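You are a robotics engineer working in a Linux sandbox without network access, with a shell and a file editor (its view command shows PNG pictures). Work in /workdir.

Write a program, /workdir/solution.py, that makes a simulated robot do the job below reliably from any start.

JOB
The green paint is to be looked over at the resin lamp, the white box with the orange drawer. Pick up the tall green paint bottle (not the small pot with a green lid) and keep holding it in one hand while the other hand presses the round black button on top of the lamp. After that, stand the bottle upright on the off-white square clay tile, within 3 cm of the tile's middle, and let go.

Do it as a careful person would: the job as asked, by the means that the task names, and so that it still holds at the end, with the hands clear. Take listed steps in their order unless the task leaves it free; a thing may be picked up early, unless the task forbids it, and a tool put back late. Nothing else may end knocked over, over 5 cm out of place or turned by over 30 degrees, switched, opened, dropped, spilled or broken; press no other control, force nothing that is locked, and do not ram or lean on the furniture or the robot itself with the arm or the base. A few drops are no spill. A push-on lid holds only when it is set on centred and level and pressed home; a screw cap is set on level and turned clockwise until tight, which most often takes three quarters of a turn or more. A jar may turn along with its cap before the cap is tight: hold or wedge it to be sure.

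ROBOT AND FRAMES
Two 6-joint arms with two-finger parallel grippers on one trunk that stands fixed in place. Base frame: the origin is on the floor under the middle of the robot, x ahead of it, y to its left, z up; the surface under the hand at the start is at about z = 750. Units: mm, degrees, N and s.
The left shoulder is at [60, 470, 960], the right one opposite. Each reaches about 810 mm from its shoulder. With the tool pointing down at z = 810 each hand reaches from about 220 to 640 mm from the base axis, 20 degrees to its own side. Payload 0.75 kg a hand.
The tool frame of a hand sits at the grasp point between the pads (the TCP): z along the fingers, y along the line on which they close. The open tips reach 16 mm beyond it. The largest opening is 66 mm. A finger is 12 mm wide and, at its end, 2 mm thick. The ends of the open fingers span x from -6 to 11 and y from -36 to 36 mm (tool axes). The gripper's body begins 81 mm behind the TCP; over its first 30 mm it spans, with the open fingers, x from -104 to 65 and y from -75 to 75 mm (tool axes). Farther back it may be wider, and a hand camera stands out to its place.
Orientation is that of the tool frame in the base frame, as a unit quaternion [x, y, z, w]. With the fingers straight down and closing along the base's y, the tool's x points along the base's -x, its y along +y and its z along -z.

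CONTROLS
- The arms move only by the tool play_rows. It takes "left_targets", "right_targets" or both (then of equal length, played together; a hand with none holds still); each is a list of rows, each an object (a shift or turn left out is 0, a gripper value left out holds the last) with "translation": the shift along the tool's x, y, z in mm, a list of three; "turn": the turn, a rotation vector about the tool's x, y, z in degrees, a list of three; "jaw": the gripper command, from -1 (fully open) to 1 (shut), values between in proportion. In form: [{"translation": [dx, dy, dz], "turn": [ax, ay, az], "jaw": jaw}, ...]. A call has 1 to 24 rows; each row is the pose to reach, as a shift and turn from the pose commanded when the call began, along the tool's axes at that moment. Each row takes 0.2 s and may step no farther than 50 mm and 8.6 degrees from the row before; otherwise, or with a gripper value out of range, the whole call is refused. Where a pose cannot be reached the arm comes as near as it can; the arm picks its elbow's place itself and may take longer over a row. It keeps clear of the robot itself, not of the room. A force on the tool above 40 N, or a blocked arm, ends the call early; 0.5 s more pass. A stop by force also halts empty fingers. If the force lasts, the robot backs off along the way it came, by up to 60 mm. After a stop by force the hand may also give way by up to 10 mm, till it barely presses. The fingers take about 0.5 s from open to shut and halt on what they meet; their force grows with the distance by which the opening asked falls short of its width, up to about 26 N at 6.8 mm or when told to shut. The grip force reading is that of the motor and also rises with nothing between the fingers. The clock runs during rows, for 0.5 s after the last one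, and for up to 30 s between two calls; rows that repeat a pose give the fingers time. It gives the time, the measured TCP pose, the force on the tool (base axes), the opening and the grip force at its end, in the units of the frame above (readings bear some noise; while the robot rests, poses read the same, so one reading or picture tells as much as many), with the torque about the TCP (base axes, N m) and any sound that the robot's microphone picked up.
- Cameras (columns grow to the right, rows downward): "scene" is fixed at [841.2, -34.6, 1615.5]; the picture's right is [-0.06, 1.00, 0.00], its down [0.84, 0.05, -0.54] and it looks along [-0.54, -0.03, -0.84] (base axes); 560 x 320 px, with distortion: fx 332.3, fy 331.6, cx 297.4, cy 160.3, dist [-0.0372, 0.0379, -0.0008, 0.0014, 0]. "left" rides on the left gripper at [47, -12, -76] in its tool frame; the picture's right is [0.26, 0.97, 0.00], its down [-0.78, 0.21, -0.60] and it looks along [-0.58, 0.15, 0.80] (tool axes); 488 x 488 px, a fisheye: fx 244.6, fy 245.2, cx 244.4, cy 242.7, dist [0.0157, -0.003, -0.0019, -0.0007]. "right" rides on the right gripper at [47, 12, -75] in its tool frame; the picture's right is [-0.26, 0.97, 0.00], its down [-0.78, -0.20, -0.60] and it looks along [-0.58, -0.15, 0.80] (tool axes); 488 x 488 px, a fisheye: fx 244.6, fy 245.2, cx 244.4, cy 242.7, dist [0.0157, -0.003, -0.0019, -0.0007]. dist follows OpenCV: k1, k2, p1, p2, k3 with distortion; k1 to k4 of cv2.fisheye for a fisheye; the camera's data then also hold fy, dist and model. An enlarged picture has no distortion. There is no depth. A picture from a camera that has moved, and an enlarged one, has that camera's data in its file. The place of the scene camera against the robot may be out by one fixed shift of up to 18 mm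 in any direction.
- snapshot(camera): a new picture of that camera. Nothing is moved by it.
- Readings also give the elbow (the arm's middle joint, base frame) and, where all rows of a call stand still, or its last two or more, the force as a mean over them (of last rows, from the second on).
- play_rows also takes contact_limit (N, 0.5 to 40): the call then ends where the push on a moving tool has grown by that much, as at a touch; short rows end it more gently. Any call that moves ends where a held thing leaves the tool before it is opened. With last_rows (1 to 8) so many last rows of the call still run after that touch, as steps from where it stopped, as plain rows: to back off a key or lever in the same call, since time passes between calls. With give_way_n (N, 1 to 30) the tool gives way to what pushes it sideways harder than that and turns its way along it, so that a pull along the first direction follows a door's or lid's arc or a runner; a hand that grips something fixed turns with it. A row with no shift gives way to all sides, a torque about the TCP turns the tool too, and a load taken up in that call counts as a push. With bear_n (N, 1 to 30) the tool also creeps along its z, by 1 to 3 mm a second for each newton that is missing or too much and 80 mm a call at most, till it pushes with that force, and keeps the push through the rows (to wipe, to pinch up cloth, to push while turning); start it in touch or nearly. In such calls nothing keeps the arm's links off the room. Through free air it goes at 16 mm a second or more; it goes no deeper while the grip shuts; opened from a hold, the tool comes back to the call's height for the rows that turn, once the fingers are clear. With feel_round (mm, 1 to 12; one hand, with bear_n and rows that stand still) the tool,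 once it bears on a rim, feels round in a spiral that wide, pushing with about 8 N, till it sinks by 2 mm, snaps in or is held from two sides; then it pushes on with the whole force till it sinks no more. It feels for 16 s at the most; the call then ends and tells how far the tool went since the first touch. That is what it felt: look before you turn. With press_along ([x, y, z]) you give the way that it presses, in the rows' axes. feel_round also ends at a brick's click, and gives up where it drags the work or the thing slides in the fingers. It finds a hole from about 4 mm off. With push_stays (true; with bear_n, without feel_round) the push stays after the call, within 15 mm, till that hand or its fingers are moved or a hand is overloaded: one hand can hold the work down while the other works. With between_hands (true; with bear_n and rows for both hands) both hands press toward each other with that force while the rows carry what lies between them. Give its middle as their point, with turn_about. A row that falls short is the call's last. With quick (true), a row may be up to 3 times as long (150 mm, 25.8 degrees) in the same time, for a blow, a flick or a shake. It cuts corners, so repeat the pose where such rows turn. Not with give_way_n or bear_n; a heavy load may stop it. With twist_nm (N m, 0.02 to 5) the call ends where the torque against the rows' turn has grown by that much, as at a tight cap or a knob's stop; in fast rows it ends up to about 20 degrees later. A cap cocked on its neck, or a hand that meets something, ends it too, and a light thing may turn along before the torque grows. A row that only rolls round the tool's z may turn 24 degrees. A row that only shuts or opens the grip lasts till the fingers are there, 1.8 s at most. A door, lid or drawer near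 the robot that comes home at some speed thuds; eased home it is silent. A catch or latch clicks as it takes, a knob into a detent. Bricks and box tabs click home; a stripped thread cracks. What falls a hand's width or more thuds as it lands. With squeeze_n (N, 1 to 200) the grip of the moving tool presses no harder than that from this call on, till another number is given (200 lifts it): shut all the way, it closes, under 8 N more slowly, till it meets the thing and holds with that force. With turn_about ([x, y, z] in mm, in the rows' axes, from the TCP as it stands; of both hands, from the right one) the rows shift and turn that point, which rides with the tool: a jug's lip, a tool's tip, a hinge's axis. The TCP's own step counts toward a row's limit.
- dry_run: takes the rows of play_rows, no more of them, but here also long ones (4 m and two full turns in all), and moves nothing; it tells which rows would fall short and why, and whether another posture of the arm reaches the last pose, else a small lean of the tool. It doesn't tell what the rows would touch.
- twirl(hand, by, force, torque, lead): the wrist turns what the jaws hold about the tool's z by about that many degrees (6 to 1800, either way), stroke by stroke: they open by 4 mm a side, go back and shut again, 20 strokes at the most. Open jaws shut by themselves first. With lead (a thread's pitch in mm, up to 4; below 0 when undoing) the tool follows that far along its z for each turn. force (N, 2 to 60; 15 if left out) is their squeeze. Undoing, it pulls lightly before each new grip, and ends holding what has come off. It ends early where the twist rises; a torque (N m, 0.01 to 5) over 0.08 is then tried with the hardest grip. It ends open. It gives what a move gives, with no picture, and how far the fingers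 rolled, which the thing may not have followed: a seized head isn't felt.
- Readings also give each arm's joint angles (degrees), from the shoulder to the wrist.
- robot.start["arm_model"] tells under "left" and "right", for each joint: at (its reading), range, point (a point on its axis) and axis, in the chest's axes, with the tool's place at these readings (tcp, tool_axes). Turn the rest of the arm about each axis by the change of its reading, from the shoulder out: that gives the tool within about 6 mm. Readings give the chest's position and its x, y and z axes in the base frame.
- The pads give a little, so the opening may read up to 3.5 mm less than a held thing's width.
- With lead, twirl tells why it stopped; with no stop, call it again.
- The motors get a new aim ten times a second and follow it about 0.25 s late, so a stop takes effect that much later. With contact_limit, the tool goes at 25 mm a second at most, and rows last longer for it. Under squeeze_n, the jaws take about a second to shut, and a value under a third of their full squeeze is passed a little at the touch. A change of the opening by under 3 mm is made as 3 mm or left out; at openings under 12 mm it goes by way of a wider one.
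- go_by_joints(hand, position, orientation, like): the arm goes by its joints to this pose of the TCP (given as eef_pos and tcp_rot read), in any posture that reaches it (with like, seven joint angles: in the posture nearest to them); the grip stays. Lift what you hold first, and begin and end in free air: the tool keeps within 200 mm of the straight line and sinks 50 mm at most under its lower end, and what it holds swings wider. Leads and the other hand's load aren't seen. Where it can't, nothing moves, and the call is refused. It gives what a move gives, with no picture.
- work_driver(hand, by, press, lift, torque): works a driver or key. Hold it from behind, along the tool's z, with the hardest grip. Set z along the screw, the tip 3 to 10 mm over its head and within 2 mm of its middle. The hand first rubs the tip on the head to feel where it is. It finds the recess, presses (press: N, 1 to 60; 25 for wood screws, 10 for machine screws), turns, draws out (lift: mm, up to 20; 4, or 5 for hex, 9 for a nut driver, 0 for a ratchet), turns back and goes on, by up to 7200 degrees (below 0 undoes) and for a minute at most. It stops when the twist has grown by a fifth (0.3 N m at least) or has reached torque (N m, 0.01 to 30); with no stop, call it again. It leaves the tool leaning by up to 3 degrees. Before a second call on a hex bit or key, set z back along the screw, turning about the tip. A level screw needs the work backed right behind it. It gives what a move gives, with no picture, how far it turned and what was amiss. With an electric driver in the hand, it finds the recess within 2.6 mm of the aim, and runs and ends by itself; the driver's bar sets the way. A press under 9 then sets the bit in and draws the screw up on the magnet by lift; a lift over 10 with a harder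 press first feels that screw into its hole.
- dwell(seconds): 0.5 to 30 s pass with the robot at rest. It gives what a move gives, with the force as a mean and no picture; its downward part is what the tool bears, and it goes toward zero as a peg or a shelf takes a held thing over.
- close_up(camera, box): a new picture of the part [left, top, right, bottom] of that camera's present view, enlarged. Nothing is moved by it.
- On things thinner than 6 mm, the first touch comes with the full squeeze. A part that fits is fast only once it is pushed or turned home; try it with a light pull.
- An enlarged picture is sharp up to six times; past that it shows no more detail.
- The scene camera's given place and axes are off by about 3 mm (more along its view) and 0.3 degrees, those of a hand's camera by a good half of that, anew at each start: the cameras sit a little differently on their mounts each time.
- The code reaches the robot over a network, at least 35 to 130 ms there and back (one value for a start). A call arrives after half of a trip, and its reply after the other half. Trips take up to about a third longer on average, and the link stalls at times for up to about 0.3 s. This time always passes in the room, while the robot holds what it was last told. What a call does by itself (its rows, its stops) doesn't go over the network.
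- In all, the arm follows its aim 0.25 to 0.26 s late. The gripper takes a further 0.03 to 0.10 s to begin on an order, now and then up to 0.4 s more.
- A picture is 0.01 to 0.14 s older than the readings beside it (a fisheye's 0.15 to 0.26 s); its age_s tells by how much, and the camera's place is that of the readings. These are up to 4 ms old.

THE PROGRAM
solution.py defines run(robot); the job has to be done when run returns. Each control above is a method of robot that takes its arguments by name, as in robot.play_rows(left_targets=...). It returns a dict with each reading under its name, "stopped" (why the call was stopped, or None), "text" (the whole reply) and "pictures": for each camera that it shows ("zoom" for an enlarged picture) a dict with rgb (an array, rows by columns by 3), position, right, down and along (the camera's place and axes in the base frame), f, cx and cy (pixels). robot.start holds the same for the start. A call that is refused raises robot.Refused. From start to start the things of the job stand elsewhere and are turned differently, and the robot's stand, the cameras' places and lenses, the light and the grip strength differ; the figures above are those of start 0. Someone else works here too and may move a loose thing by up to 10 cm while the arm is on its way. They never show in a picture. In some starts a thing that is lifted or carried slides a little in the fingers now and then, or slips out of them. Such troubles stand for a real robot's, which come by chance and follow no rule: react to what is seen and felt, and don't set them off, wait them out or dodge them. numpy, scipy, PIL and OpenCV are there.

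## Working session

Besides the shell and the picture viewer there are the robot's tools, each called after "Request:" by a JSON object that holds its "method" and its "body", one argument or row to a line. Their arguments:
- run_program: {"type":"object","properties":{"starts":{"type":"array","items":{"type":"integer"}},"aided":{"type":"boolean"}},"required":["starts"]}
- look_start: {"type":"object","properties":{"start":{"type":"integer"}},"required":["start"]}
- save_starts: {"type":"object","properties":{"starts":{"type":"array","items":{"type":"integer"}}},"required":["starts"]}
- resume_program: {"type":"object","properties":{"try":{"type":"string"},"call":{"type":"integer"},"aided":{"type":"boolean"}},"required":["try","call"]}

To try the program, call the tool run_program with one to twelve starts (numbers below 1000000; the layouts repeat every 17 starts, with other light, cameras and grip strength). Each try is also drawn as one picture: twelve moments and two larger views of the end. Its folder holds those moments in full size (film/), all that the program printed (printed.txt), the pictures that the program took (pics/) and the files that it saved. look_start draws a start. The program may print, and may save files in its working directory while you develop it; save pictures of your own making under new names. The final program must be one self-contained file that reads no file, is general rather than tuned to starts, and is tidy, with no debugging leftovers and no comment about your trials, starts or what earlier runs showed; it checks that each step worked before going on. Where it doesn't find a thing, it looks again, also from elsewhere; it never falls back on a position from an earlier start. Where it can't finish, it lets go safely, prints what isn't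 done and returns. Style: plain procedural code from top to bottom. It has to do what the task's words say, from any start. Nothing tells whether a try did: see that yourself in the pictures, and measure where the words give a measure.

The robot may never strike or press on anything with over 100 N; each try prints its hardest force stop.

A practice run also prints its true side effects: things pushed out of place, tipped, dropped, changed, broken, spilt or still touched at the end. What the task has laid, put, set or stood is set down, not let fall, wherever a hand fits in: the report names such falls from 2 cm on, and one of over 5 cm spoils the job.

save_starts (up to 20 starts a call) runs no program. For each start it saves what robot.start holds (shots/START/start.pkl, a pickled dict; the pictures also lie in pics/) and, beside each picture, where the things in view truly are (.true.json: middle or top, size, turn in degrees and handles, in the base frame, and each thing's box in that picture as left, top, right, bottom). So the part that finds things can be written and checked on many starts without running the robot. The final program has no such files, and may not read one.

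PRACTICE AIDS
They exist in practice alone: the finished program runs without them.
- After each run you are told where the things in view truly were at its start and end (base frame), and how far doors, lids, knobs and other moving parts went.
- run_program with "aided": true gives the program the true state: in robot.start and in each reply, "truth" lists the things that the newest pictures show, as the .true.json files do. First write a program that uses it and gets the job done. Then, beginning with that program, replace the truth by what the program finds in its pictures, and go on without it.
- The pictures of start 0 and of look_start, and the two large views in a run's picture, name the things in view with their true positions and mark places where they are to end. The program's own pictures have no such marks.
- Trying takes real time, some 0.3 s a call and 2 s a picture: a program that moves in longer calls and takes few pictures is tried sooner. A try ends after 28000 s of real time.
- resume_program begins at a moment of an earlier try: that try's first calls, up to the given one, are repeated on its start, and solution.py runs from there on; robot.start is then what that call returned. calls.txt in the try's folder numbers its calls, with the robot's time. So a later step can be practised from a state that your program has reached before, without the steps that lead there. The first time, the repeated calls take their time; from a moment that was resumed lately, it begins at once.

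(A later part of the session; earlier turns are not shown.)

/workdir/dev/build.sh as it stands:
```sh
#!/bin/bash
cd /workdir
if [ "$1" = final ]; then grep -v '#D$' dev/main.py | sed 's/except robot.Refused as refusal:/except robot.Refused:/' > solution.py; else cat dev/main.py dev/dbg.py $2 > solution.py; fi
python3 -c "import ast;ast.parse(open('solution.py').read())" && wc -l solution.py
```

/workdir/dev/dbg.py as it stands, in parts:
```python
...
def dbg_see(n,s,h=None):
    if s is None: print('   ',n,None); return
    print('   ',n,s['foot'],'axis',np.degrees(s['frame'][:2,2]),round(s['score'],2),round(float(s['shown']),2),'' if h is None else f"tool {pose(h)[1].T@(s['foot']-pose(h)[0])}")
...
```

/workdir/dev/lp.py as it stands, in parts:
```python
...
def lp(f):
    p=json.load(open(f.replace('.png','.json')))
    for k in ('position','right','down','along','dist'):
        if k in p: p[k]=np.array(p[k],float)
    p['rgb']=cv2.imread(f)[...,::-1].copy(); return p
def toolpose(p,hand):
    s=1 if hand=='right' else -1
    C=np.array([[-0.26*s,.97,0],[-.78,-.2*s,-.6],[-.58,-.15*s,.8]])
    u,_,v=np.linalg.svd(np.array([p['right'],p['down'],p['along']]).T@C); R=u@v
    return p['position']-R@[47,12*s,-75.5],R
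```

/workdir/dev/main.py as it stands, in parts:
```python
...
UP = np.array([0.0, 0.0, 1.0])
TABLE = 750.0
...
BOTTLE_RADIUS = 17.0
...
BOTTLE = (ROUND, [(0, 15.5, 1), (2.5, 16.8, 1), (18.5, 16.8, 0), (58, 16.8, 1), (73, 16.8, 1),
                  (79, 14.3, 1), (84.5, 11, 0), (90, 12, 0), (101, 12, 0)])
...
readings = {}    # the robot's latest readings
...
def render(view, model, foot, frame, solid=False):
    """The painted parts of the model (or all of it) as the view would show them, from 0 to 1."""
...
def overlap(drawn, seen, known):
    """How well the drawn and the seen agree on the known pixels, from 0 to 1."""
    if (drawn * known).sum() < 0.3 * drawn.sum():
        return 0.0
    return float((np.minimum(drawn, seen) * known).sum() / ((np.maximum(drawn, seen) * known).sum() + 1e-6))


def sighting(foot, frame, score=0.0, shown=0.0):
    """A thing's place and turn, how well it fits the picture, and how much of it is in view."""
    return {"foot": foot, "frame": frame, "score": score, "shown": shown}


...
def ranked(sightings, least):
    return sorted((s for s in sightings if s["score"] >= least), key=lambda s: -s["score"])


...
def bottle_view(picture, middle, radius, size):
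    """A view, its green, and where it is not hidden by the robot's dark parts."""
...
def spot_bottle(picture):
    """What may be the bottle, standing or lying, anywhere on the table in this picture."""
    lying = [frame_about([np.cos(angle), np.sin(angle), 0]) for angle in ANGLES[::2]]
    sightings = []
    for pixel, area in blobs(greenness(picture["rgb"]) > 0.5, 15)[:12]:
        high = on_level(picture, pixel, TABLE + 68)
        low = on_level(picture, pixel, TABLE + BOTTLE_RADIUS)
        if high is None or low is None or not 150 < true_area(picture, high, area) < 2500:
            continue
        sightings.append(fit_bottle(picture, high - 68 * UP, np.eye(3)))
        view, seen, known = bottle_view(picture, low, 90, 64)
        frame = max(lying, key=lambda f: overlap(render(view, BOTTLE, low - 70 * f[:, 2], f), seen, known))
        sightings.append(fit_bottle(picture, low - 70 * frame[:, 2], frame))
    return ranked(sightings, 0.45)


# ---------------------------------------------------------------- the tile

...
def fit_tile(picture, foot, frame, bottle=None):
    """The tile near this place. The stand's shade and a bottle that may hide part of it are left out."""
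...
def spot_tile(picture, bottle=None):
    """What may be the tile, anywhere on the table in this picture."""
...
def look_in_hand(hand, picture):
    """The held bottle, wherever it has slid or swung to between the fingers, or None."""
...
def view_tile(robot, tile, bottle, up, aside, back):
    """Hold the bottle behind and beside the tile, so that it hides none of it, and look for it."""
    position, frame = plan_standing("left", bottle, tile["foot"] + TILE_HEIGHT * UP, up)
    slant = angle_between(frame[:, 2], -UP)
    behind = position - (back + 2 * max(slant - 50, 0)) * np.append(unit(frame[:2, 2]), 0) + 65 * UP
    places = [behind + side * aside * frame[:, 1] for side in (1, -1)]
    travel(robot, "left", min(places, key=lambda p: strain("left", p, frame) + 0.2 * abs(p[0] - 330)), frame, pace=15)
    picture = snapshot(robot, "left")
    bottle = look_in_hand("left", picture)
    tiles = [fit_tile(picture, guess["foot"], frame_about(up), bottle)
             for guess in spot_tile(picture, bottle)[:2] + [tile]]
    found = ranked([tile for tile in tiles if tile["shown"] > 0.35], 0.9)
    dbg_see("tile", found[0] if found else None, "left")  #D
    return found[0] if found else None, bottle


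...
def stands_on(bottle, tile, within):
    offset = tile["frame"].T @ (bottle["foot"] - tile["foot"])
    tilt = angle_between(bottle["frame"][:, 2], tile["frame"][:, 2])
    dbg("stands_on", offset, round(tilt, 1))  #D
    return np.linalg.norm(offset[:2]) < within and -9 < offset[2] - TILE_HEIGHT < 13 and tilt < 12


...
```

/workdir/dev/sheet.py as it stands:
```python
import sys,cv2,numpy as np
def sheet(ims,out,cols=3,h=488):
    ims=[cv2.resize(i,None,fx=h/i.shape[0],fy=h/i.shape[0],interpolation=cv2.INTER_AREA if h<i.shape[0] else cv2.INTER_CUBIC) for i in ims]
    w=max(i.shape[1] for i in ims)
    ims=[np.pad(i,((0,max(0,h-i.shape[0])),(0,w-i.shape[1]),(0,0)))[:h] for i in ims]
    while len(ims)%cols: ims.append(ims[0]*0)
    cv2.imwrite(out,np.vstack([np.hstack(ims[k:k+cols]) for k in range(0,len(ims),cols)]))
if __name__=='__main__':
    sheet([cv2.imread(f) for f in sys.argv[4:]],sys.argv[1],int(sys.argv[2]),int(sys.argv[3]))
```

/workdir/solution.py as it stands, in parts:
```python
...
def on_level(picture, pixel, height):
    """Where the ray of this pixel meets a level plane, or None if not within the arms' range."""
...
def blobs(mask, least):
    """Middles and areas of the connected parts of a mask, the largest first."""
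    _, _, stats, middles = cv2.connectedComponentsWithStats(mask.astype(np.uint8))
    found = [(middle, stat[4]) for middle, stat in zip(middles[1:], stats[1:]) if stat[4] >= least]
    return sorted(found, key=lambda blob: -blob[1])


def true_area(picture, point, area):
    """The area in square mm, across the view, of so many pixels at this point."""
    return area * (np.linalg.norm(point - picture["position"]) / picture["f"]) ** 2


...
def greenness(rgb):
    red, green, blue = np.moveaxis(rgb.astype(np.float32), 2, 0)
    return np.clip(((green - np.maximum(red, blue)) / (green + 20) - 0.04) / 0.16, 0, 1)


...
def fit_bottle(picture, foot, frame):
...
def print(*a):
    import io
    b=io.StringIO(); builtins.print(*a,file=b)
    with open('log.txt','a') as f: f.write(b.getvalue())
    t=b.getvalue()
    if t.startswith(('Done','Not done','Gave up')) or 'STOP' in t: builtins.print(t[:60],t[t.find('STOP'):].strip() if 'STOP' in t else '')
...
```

View /workdir/runs/039_start107/film.png

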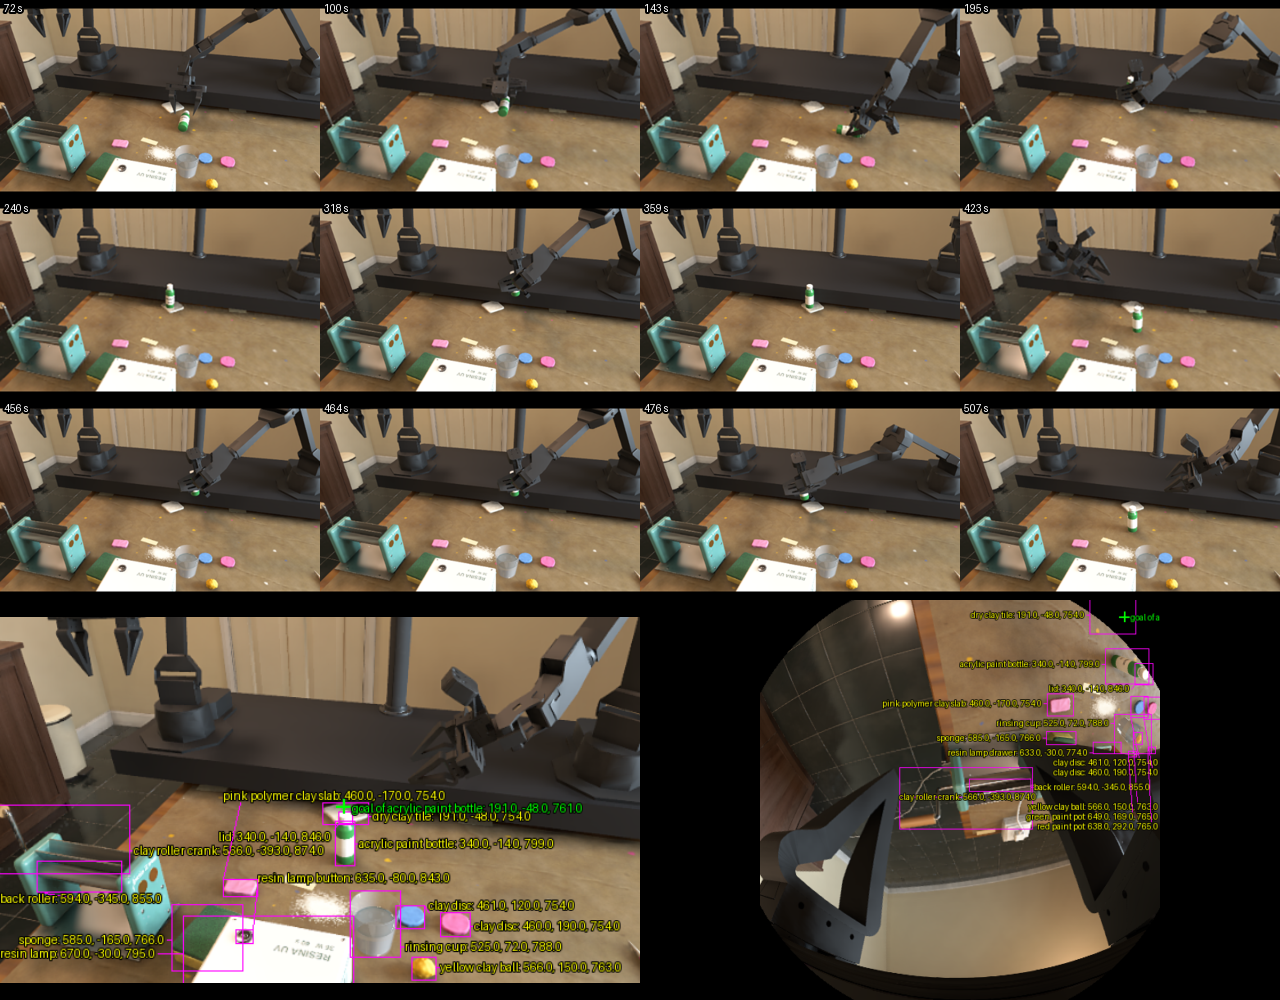

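```bash
cd /workdir && sed -n 104,130p runs/039_start107/log.txt; grep -n snapshot runs/039_start107/calls.txt | sed -n 1,200p | awk '$2>195 && $2<245' ; ls runs/039_start107/pics | grep png | tr '\n' ' '; cat dev/lp.py
```

```text
    held [200.  -58.9 754. ] axis [0.7 2.1] 0.88 0.98 tool [38.6 -2.9 28.8]
    tile [187.2 -55.1 735.7] axis [-9.7 -1.5] 0.87 0.8 tool [ 50.5 -13.4  45.1]
stands_on [  8.5 -13.7  16. ] 11.1
stand_on_tile>let_go l 206.0 [208.  -55.5 801.5] lag [ 3.3 -0.2  3.6] F [-4  3  6] w 32.2 J [  55   58   67   65   77 -127] 
stand_on_tile>let_go>set_jaw l 207.0 [208.8 -54.1 800.3] lag [ 2.5 -1.6  4.8] F [ 1 -2  4] w 66.0 J [  55   58   67   65   77 -127] 
let_go>withdraw>move l 209.6 [294.9   5.5 841.3] lag [ 6.  -5.2 28.3] F [-1  0 -7] w 66.0 J [  44   56   63   59   90 -123] 
withdraw>move>nudge l 210.8 [302.1  -0.9 869.1] lag [ 4.9 -4.  28.9] F [ 2 -3 -8] w 66.0 J [  43   54   61   59   91 -122] 
park>rise>move l 214.1 [301.5   1.  940.2] lag [ 0.6 -1.9 29.8] F [ 1  0 -9] w 66.0 J [  43   48   57   59   97 -111] 
rise>move>nudge l 215.3 [303.6  -2.3 972.4] lag [-0.9 -0.5 27.4] F [ 15 -13  -3] w 66.0 J [  43   46   55   60   98 -110] 
by joints, in reach: True
travel><genexpr>>point_down l 217.6 [320.  150.6 956.1] lag [ 0.  -0.6 16.3] F [ 12 -13   0] w 66.0 J [50 14 91  0 76  0] 
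park>travel>move l 220.8 [ 350.2  419.9 1077.4] lag [-0.2  0.1 12.6] F [ 2 -1 -7] w 66.0 J [  9 -17 105   0  84   0] 
park>travel>move r 224.0 [ 228.3 -252.1 1086.3] lag [1.7 2.1 3.7] F [ -4 -10 -11] w 66.0 J [ 58 -20 106  -8  87  48] 
park>travel>move l 227.2 [ 230.1  252.1 1086.2] lag [-0.1 -2.1  3.8] F [-3  8 -8] w 66.0 J [ 57 -19 105  -7  87  46] 
search>travel>move r 230.2 [ 420.1 -231.3 1080. ] lag [-0.1  1.3  0. ] F [-14  -9  -9] w 66.0 J [33 15 66  0 98 13] 
    guess spot_bottle [610.1 145.2 713.8] axis [0.8 1. ] 0.55 1.0 
      close-up [617.6 156.1 714.4] axis [-4.3 -5.9] 0.55 1.0 
    guess spot_bottle [600.1 225.1 761.2] axis [ 17.1 -54.7] 0.49 1.0 
      close-up [609.1 218.4 758.6] axis [  6.4 -56.4] 0.5 1.0 
park>travel>move r 233.7 [ 352.6 -418.8 1087.8] lag [-2.6 -1.2  2.2] F [11  4  6] w 66.0 J [ 10 -17 103   0  84   0] 
search>travel>move l 236.2 [ 330.1  100.  1073.5] lag [-0.1  0.   6.5] F [-11  16  -9] w 66.0 J [ 54  21  57   0 101  34] 
    guess spot_bottle [195.1 -60.  763.3] axis [-0.4  2.1] 0.88 1.0 
      close-up [194.1 -62.2 756.8] axis [-0.6  1.6] 0.92 0.97 
park>travel>move l 240.3 [ 353.   417.2 1082.1] lag [-3.   2.8  7.9] F [11 -2  6] w 66.0 J [ 10 -17 104   0  84   0] 
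take right {'left': np.float64(35.09112683781578), 'right': np.float64(34.718804144252005)}
take_bottle>pick_up>set_jaw r 242.4 [ 351.8 -420.1 1087.5] lag [-1.8  0.1  2.5] F [6 0 3] w 66.0 J [  9 -18 104   0  84   0] 
by joints, in reach: True
166:166 195.3 s snapshot
168:168 197.2 s snapshot
176:176 204.6 s snapshot
181:181 210.9 s snapshot
182:182 211.0 s snapshot
183:183 211.7 s snapshot
184:184 212.0 s snapshot
190:190 220.9 s snapshot
193:193 224.1 s snapshot
196:196 227.3 s snapshot
199:199 230.3 s snapshot
206:206 236.3 s snapshot
210:210 240.5 s snapshot
088_scene.png 089_zoom.png 090_scene.png 091_zoom.png 092_scene.png 093_zoom.png 094_scene.png 101_left.png 103_left.png 106_left.png 108_left.png 139_scene.png 140_zoom.png 141_scene.png 148_left.png 150_left.png 152_left.png 154_left.png 159_left.png 167_right.png 169_right.png 171_right.png 187_scene.png 188_zoom.png 189_left.png 192_left.png 194_left.png 197_left.png 205_left.png 211_left.png 212_scene.png 213_scene.png 214_scene.png 220_scene.png 223_scene.png 226_scene.png 229_right.png 230_zoom.png 231_zoom.png 236_left.png 237_zoom.png 241_scene.png 246_right.png 248_right.png 250_right.png 253_right.png 255_right.png 257_right.png 259_right.png 263_right.png 264_right.png 285_scene.png 286_zoom.png 290_left.png 292_left.png 294_left.png 296_left.png 301_left.png 302_scene.png 303_zoom.png 304_zoom.png 305_left.png 308_left.png 309_scene.png 310_zoom.png 311_scene.png 312_zoom.png 313_left.png 316_left.png 317_scene.png 318_zoom.png 319_scene.png 320_zoom.png 321_left.png 324_left.png 326_left.png 328_left.png 336_left.png 342_left.png 343_scene.png 344_scene.png 345_scene.png 351_scene.png 354_scene.png 357_scene.png 360_right.png 365_left.png 366_zoom.png 369_scene.png 374_right.png 376_right.png 378_right.png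 380_right.png 382_right.png 384_right.png 386_right.png 391_right.png 392_right.png 412_scene.png 413_zoom.png 417_left.png 419_left.png 421_left.png 423_left.png 427_left.png 428_scene.png 429_zoom.png 430_zoom.png 431_left.png 434_left.png 435_scene.png 436_zoom.png 437_scene.png 438_zoom.png 439_left.png 442_left.png 443_scene.png 444_zoom.png 445_scene.png 446_zoom.png 447_left.png 450_left.png 451_scene.png 452_zoom.png 453_scene.png 454_zoom.png 455_left.png 458_left.png 459_scene.png 460_zoom.png 461_scene.png 462_zoom.png 463_left.png 466_left.png 467_scene.png 468_zoom.png 469_scene.png 470_zoom.png 471_left.png 474_left.png 475_scene.png 476_zoom.png 477_left.png 478_scene.png import json,cv2,numpy as np
def lp(f):
    p=json.load(open(f.replace('.png','.json')))
    for k in ('position','right','down','along','dist'):
        if k in p: p[k]=np.array(p[k],float)
    p['rgb']=cv2.imread(f)[...,::-1].copy(); return p
def toolpose(p,hand):
    s=1 if hand=='right' else -1
    C=np.array([[-0.26*s,.97,0],[-.78,-.2*s,-.6],[-.58,-.15*s,.8]])
    u,_,v=np.linalg.svd(np.array([p['right'],p['down'],p['along']]).T@C); R=u@v
    return p['position']-R@[47,12*s,-75.5],R
```

```bash
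cd /workdir && export OMP_NUM_THREADS=1 && python3 dev/sheet.py /tmp/a.png 3 400 runs/039_start107/pics/211_left.png runs/039_start107/pics/212_scene.png runs/039_start107/pics/226_scene.png runs/039_start107/pics/205_left.png runs/039_start107/pics/442_left.png runs/039_start107/pics/450_left.png && cat > /tmp/t.py <<'E'
import sys; sys.path.insert(0,'dev'); sys.path.insert(0,'.')
import solution as S, numpy as np
from lp import lp
np.set_printoptions(precision=1,suppress=True)
for n in ('211_left','212_scene','226_scene'):
    p=lp(f'runs/039_start107/pics/{n}.png')
    print(n)
    for pixel, area in S.blobs(S.greenness(p["rgb"]) > 0.5, 15)[:12]:
        high = S.on_level(p, pixel, S.TABLE + 68); low = S.on_level(p, pixel, S.TABLE + 17)
        if high is None or low is None: print('  ',pixel,area,high,low); continue
        b=S.fit_bottle(p, high - 68 * S.UP, np.eye(3))
        print('  ',pixel,area,high,low,S.true_area(p,high,area),b['foot'],b['score'])
E
python3 /tmp/t.py
```

```text
211_left
   [241.1 154.4] 1248 [189.9 -66.5 818. ] None
   [260.2  87.1] 681 [303.8   5.5 818. ] [222.4 -50.  767. ] 101.99935882300336 [283.8   5.5 728.8] 0.3808726370334625
   [238.6 175.1] 37 None None
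   [228.1 172.6] 17 None None
212_scene
   [177.1 274.6] 1212 [ 612.7 -154.2  818. ] [ 570.9 -183.2  767. ] 3492.538305220117 [ 613.2 -156.8  750. ] 0.338887095451355
   [ 25.7 242.4] 258 [ 605.5 -446.1  818. ] [ 563.1 -503.9  767. ] 1109.498152395442 [ 607.3 -464.4  750. ] 0.0
   [111.7 255.2] 224 [ 598.5 -280.9  818. ] [ 555.4 -322.4  767. ] 769.7061065688364 [ 599.2 -284.   750. ] 0.11164232343435287
   [297.3 144.8] 107 [168.4 -60.4 818. ] None
   [ 48.9 234.6] 38 [ 579.  -420.4  818. ] [ 534.  -475.6  767. ] 162.18095219196616 [ 578.8 -422.8  750. ] 0.0
   [ 30.4 198.4] 35 [ 495.7 -531.6  818. ] [ 442.4 -597.7  767. ] 190.92035916301052 [ 491.9 -544.   750. ] 0.1854678839445114
   [ 50.5 243.6] 15 [ 598.2 -401.5  818. ] [ 555.  -454.8  767. ] 60.94759820411754 [ 598.5 -405.6  750. ] 0.0
226_scene
   [177.1 274.6] 1196 [ 612.6 -154.1  818. ] [ 570.8 -183.1  767. ] 3446.2750306571966 [ 611.5 -156.2  750. ] 0.3395807445049286
   [ 25.2 240.8] 265 [ 602.3 -449.9  818. ] [ 559.5 -508.   767. ] 1149.9828812928863 [ 601.9 -472.4  750. ] 0.0
   [111.4 254.5] 205 [ 597.  -282.6  818. ] [ 553.7 -324.3  767. ] 707.4436473445521 [ 600.8 -282.5  750. ] 0.09710153937339783
   [297.7 147.1] 179 [178.8 -57.  818. ] None
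   [298.1 170.6] 81 [276.7 -33.6 818. ] [201.9 -50.7 767. ] 382.2416380390878 [267.4 -34.9 749.9] 0.27957841753959656
   [ 49.6 232.6] 32 [ 574. -423.  818.] [ 528.5 -478.4  767. ] 137.87378672999768 [ 579.8 -422.   750. ] 0.0
   [ 27.8 200. ] 19 [ 501.4 -532.6  818. ] [ 448.7 -598.9  767. ] 103.16145830052274 [ 498.  -543.9  750. ] 0.1878000795841217
```

View /tmp/a.png

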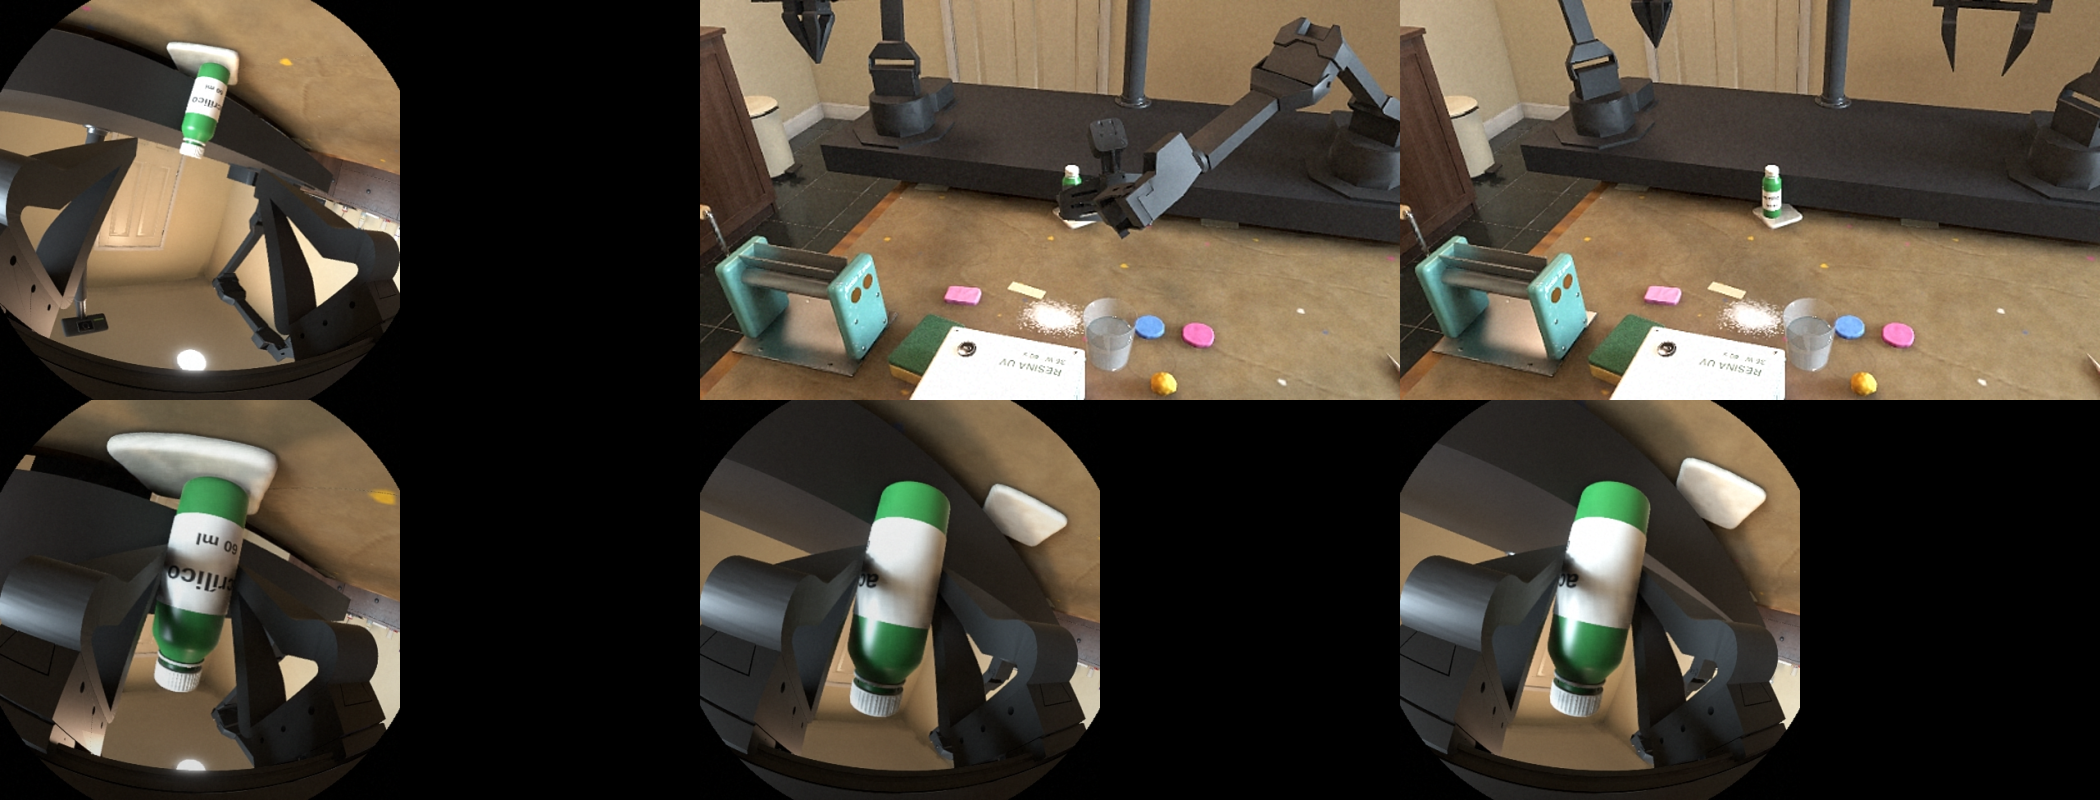

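```bash
cd /workdir && export OMP_NUM_THREADS=1 && python3 - <<'E'
s=open('dev/main.py').read()
old=s[s.index("        high = on_level(picture, pixel, TABLE + 68)\n"):s.index("    return ranked(sightings, 0.45)\n\n\n# ---------------------------------------------------------------- the tile")]
new='''        high, low = (on_level(picture, pixel, TABLE + height) for height in (68, BOTTLE_RADIUS))
        if high is None or not 150 < true_area(picture, high, area) < 2500:
            continue
        sightings.append(fit_bottle(picture, high - 68 * UP, np.eye(3)))
        if low is not None:
            view, seen, known = bottle_view(picture, low, 90, 64)
            frame = max(lying, key=lambda f: overlap(render(view, BOTTLE, low - 70 * f[:, 2], f), seen, known))
            sightings.append(fit_bottle(picture, low - 70 * frame[:, 2], frame))
'''
s=s.replace(old,new)
open('dev/main.py','w').write(s)
E
dev/build.sh final; cat > /tmp/t.py <<'E'
import sys; sys.path.insert(0,'dev'); sys.path.insert(0,'.')
import solution as S, numpy as np
from lp import lp, toolpose
from scipy.spatial.transform import Rotation
np.set_printoptions(precision=1,suppress=True)
for n in ('211_left','212_scene','226_scene','342_left','343_scene','357_scene'):
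    p=lp(f'runs/039_start107/pics/{n}.png')
    print(n)
    for b in S.spot_bottle(p)[:2]:
        t=S.fit_tile(p,b['foot']-8*S.UP,np.eye(3),b)
        print('  ',b['foot'],round(b['score'],2),t['foot'],round(t['score'],2),S.stands_on(b,t,24), t['frame'].T@(b['foot']-t['foot']))
for n in ('308_left','316_left','324_left','434_left','442_left','450_left','458_left','466_left','474_left'):
    p=lp(f'runs/039_start107/pics/{n}.png')
    pos,R=toolpose(p,'left')
    S.readings.update({'left_eef_pos':pos,'left_tcp_rot':Rotation.from_matrix(R).as_quat(),'left_width':32})
    b=S.look_in_hand('left',p)
    tile=S.sighting(np.array([178,-44,750.]),np.eye(3))
    tiles=[S.fit_tile(p,g['foot'],np.eye(3),b) for g in S.spot_tile(p,b)[:2]+[tile]]
    print(n,[(t['foot'],round(t['score'],2),round(float(t['shown']),2)) for t in tiles])
E
python3 /tmp/t.py
```

```text
889 solution.py
211_left
   [203.8 -63.3 751.8] 0.92 [182.3 -62.9 732.3] 0.82 True [ 16.2 -15.7  18.3]
212_scene
   [173.7 -58.4 750. ] 0.72 [159.7 -46.5 742.1] 0.42 True [  1.1 -17.6   9.5]
226_scene
   [177.4 -56.6 750. ] 0.8 [164.3 -44.1 742. ] 0.88 True [  2.9 -17.5   8.7]
342_left
   [205.4 -64.1 752.6] 0.92 [187.7 -60.1 734.8] 0.84 True [ 11.  -15.2  17.1]
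   [111.5 -59.6 746.9] 0.54 [111.5 -59.6 738.9] 0.0 False [0. 0. 8.]
343_scene
357_scene
   [178.5 -58.4 750.1] 0.79 [164.9 -44.4 742.1] 0.89 True [  2.4 -19.    8.7]
308_left [(array([190.1, -55.4, 748.6]), 0.9, 0.82), (array([190.1, -55. , 749.1]), 0.93, 0.82)]
316_left [(array([188.8, -53.3, 749.9]), 0.91, 0.78), (array([188.8, -52.8, 750.5]), 0.93, 0.78)]
324_left [(array([190.3, -56.6, 748.7]), 0.9, 0.82), (array([190.5, -55.9, 749.5]), 0.93, 0.82)]
434_left [(array([190.1, -56.4, 748.5]), 0.9, 0.82), (array([190.4, -55. , 750. ]), 0.93, 0.81)]
442_left [(array([189.2, -53.7, 749.4]), 0.91, 0.79), (array([189.5, -52.1, 750.8]), 0.92, 0.78)]
450_left [(array([190.1, -56.4, 748.6]), 0.9, 0.82), (array([190.2, -55.5, 749.6]), 0.93, 0.81)]
458_left [(array([187.9, -49.4, 751.9]), 0.91, 0.72), (array([188.1, -49.8, 751.6]), 0.92, 0.74)]
466_left [(array([183.9, -59.4, 733.6]), 0.86, 0.87), (array([167. , -63. , 693.6]), 0.8, 0.85)]
474_left [(array([188.8, -52.8, 751.3]), 0.91, 0.77), (array([188.8, -53.2, 751.2]), 0.93, 0.77)]
```

```bash
cd /workdir && python3 - <<'E'
s=open('dev/main.py').read()
old='''    found = ranked([tile for tile in tiles if tile["shown"] > 0.35], 0.9)
    dbg_see("tile", found[0] if found else None, "left")  #D
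'''
new='''    found = [seen for seen in ranked(tiles, 0.85)
             if seen["shown"] > 0.35 and (seen["score"] > 0.9 or np.linalg.norm(seen["foot"] - tile["foot"]) < 35)]
    dbg_see("tile", found[0] if found else None, "left")  #D
'''
assert old in s
s=s.replace(old,new)
open('dev/main.py','w').write(s)
E
dev/build.sh
```

```text
937 solution.py
```

Request:
{"method": "resume_program", "body": {
  "try": "034_start107",
  "call": 73
}}

```text
start 107: the program ran to its end; ended at 256 s after 147 calls; force stops 0; side effects: none; picture: runs/040_start107/film.png
truly, at the start (base frame, mm): acrylic paint bottle middle [366.0, 28.0, 799.0], turned 67.0 degrees; resin lamp button middle [635.0, -80.0, 843.0], slid to -0.0 (shut 0.0, open 2.0); dry clay tile middle [266.0, -49.0, 754.0], turned -144.0 degrees; lid middle [366.0, 28.0, 846.0], turned 67.0 degrees; clay disc middle [460.0, 190.0, 754.0], turned -90.0 degrees; clay disc middle [461.0, 120.0, 754.0], turned -90.0 degrees; rinsing cup middle [525.0, 72.0, 788.0], turned -90.0 degrees; yellow clay ball middle [566.0, 150.0, 763.0]; green paint pot lid middle [649.0, 169.0, 779.0], turned -90.0 degrees; red paint pot lid middle [638.0, 292.0, 779.0], turned -90.0 degrees; green paint pot middle [649.0, 169.0, 765.0], turned -90.0 degrees; red paint pot middle [638.0, 292.0, 765.0], turned -90.0 degrees; resin pot lid middle [672.0, 109.0, 779.0], turned -90.0 degrees; blue paint pot lid middle [678.0, 238.0, 779.0], turned -90.0 degrees; resin pot middle [672.0, 109.0, 765.0], turned -90.0 degrees; blue paint pot middle [678.0, 238.0, 765.0], turned -90.0 degrees
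truly, at the end (base frame, mm): acrylic paint bottle middle [203.0, -52.0, 807.0], turned 118.0 degrees; resin lamp button middle [635.0, -80.0, 843.0], slid to -0.0 (shut 0.0, open 2.0); dry clay tile middle [191.0, -48.0, 754.0], turned -136.0 degrees; lid middle [204.0, -52.0, 854.0], turned 118.0 degrees; clay roller crank middle [566.0, -393.0, 874.0], turned to 0.0 degrees (shut 0.0, open 360.0); pink polymer clay slab middle [460.0, -170.0, 754.0], turned -84.0 degrees; clay disc middle [461.0, 120.0, 754.0], turned -90.0 degrees; rinsing cup middle [525.0, 72.0, 788.0], turned -90.0 degrees; back roller middle [594.0, -345.0, 855.0], turned to 0.0 degrees (shut 0.0, open 360.0); clay disc middle [460.0, 190.0, 754.0], turned -90.0 degrees; yellow clay ball middle [566.0, 150.0, 763.0]; sponge middle [585.0, -165.0, 766.0]; resin lamp drawer middle [633.0, -30.0, 774.0], slid to 0.0 (shut 0.0, open 100.0)
truly, parts that move: resin lamp button slides from 0 (shut) to 2 (open) mm: -0 at the start, -0 to 1.5 on the way, -0 at the end; clay roller crank turns from 0 (shut) to 360 (open) degrees: 0 at the start, 0 to 0 on the way, 0 at the end; back roller turns from 0 (shut) to 360 (open) degrees: 0 at the start, 0 to 0 on the way, 0 at the end; resin lamp drawer slides from 0 (shut) to 100 (open) mm: 0 at the start, 0 to 0 on the way, 0 at the end
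Done.
```

```bash
cd /workdir && cp dev/main.py dev/main_040.py && dev/build.sh final && grep -n -E "dbg|#D|open\(|truth|refusal" solution.py; awk 'length>120{print FILENAME": "FNR}' solution.py; python3 -m pyflakes solution.py 2>&1 | head; python3 - <<'E'
import ast,re
src=open('/workdir/solution.py').read()
t=ast.parse(src)
names=[n.name for n in t.body if isinstance(n,ast.FunctionDef)]+[x.id for n in t.body if isinstance(n,ast.Assign) for x in n.targets if isinstance(x,ast.Name)]
print([n for n in names if len(re.findall(r'\b'+n+r'\b',src))<2])
E
```

```text
890 solution.py
python3.13: No module named pyflakes
['run']
```

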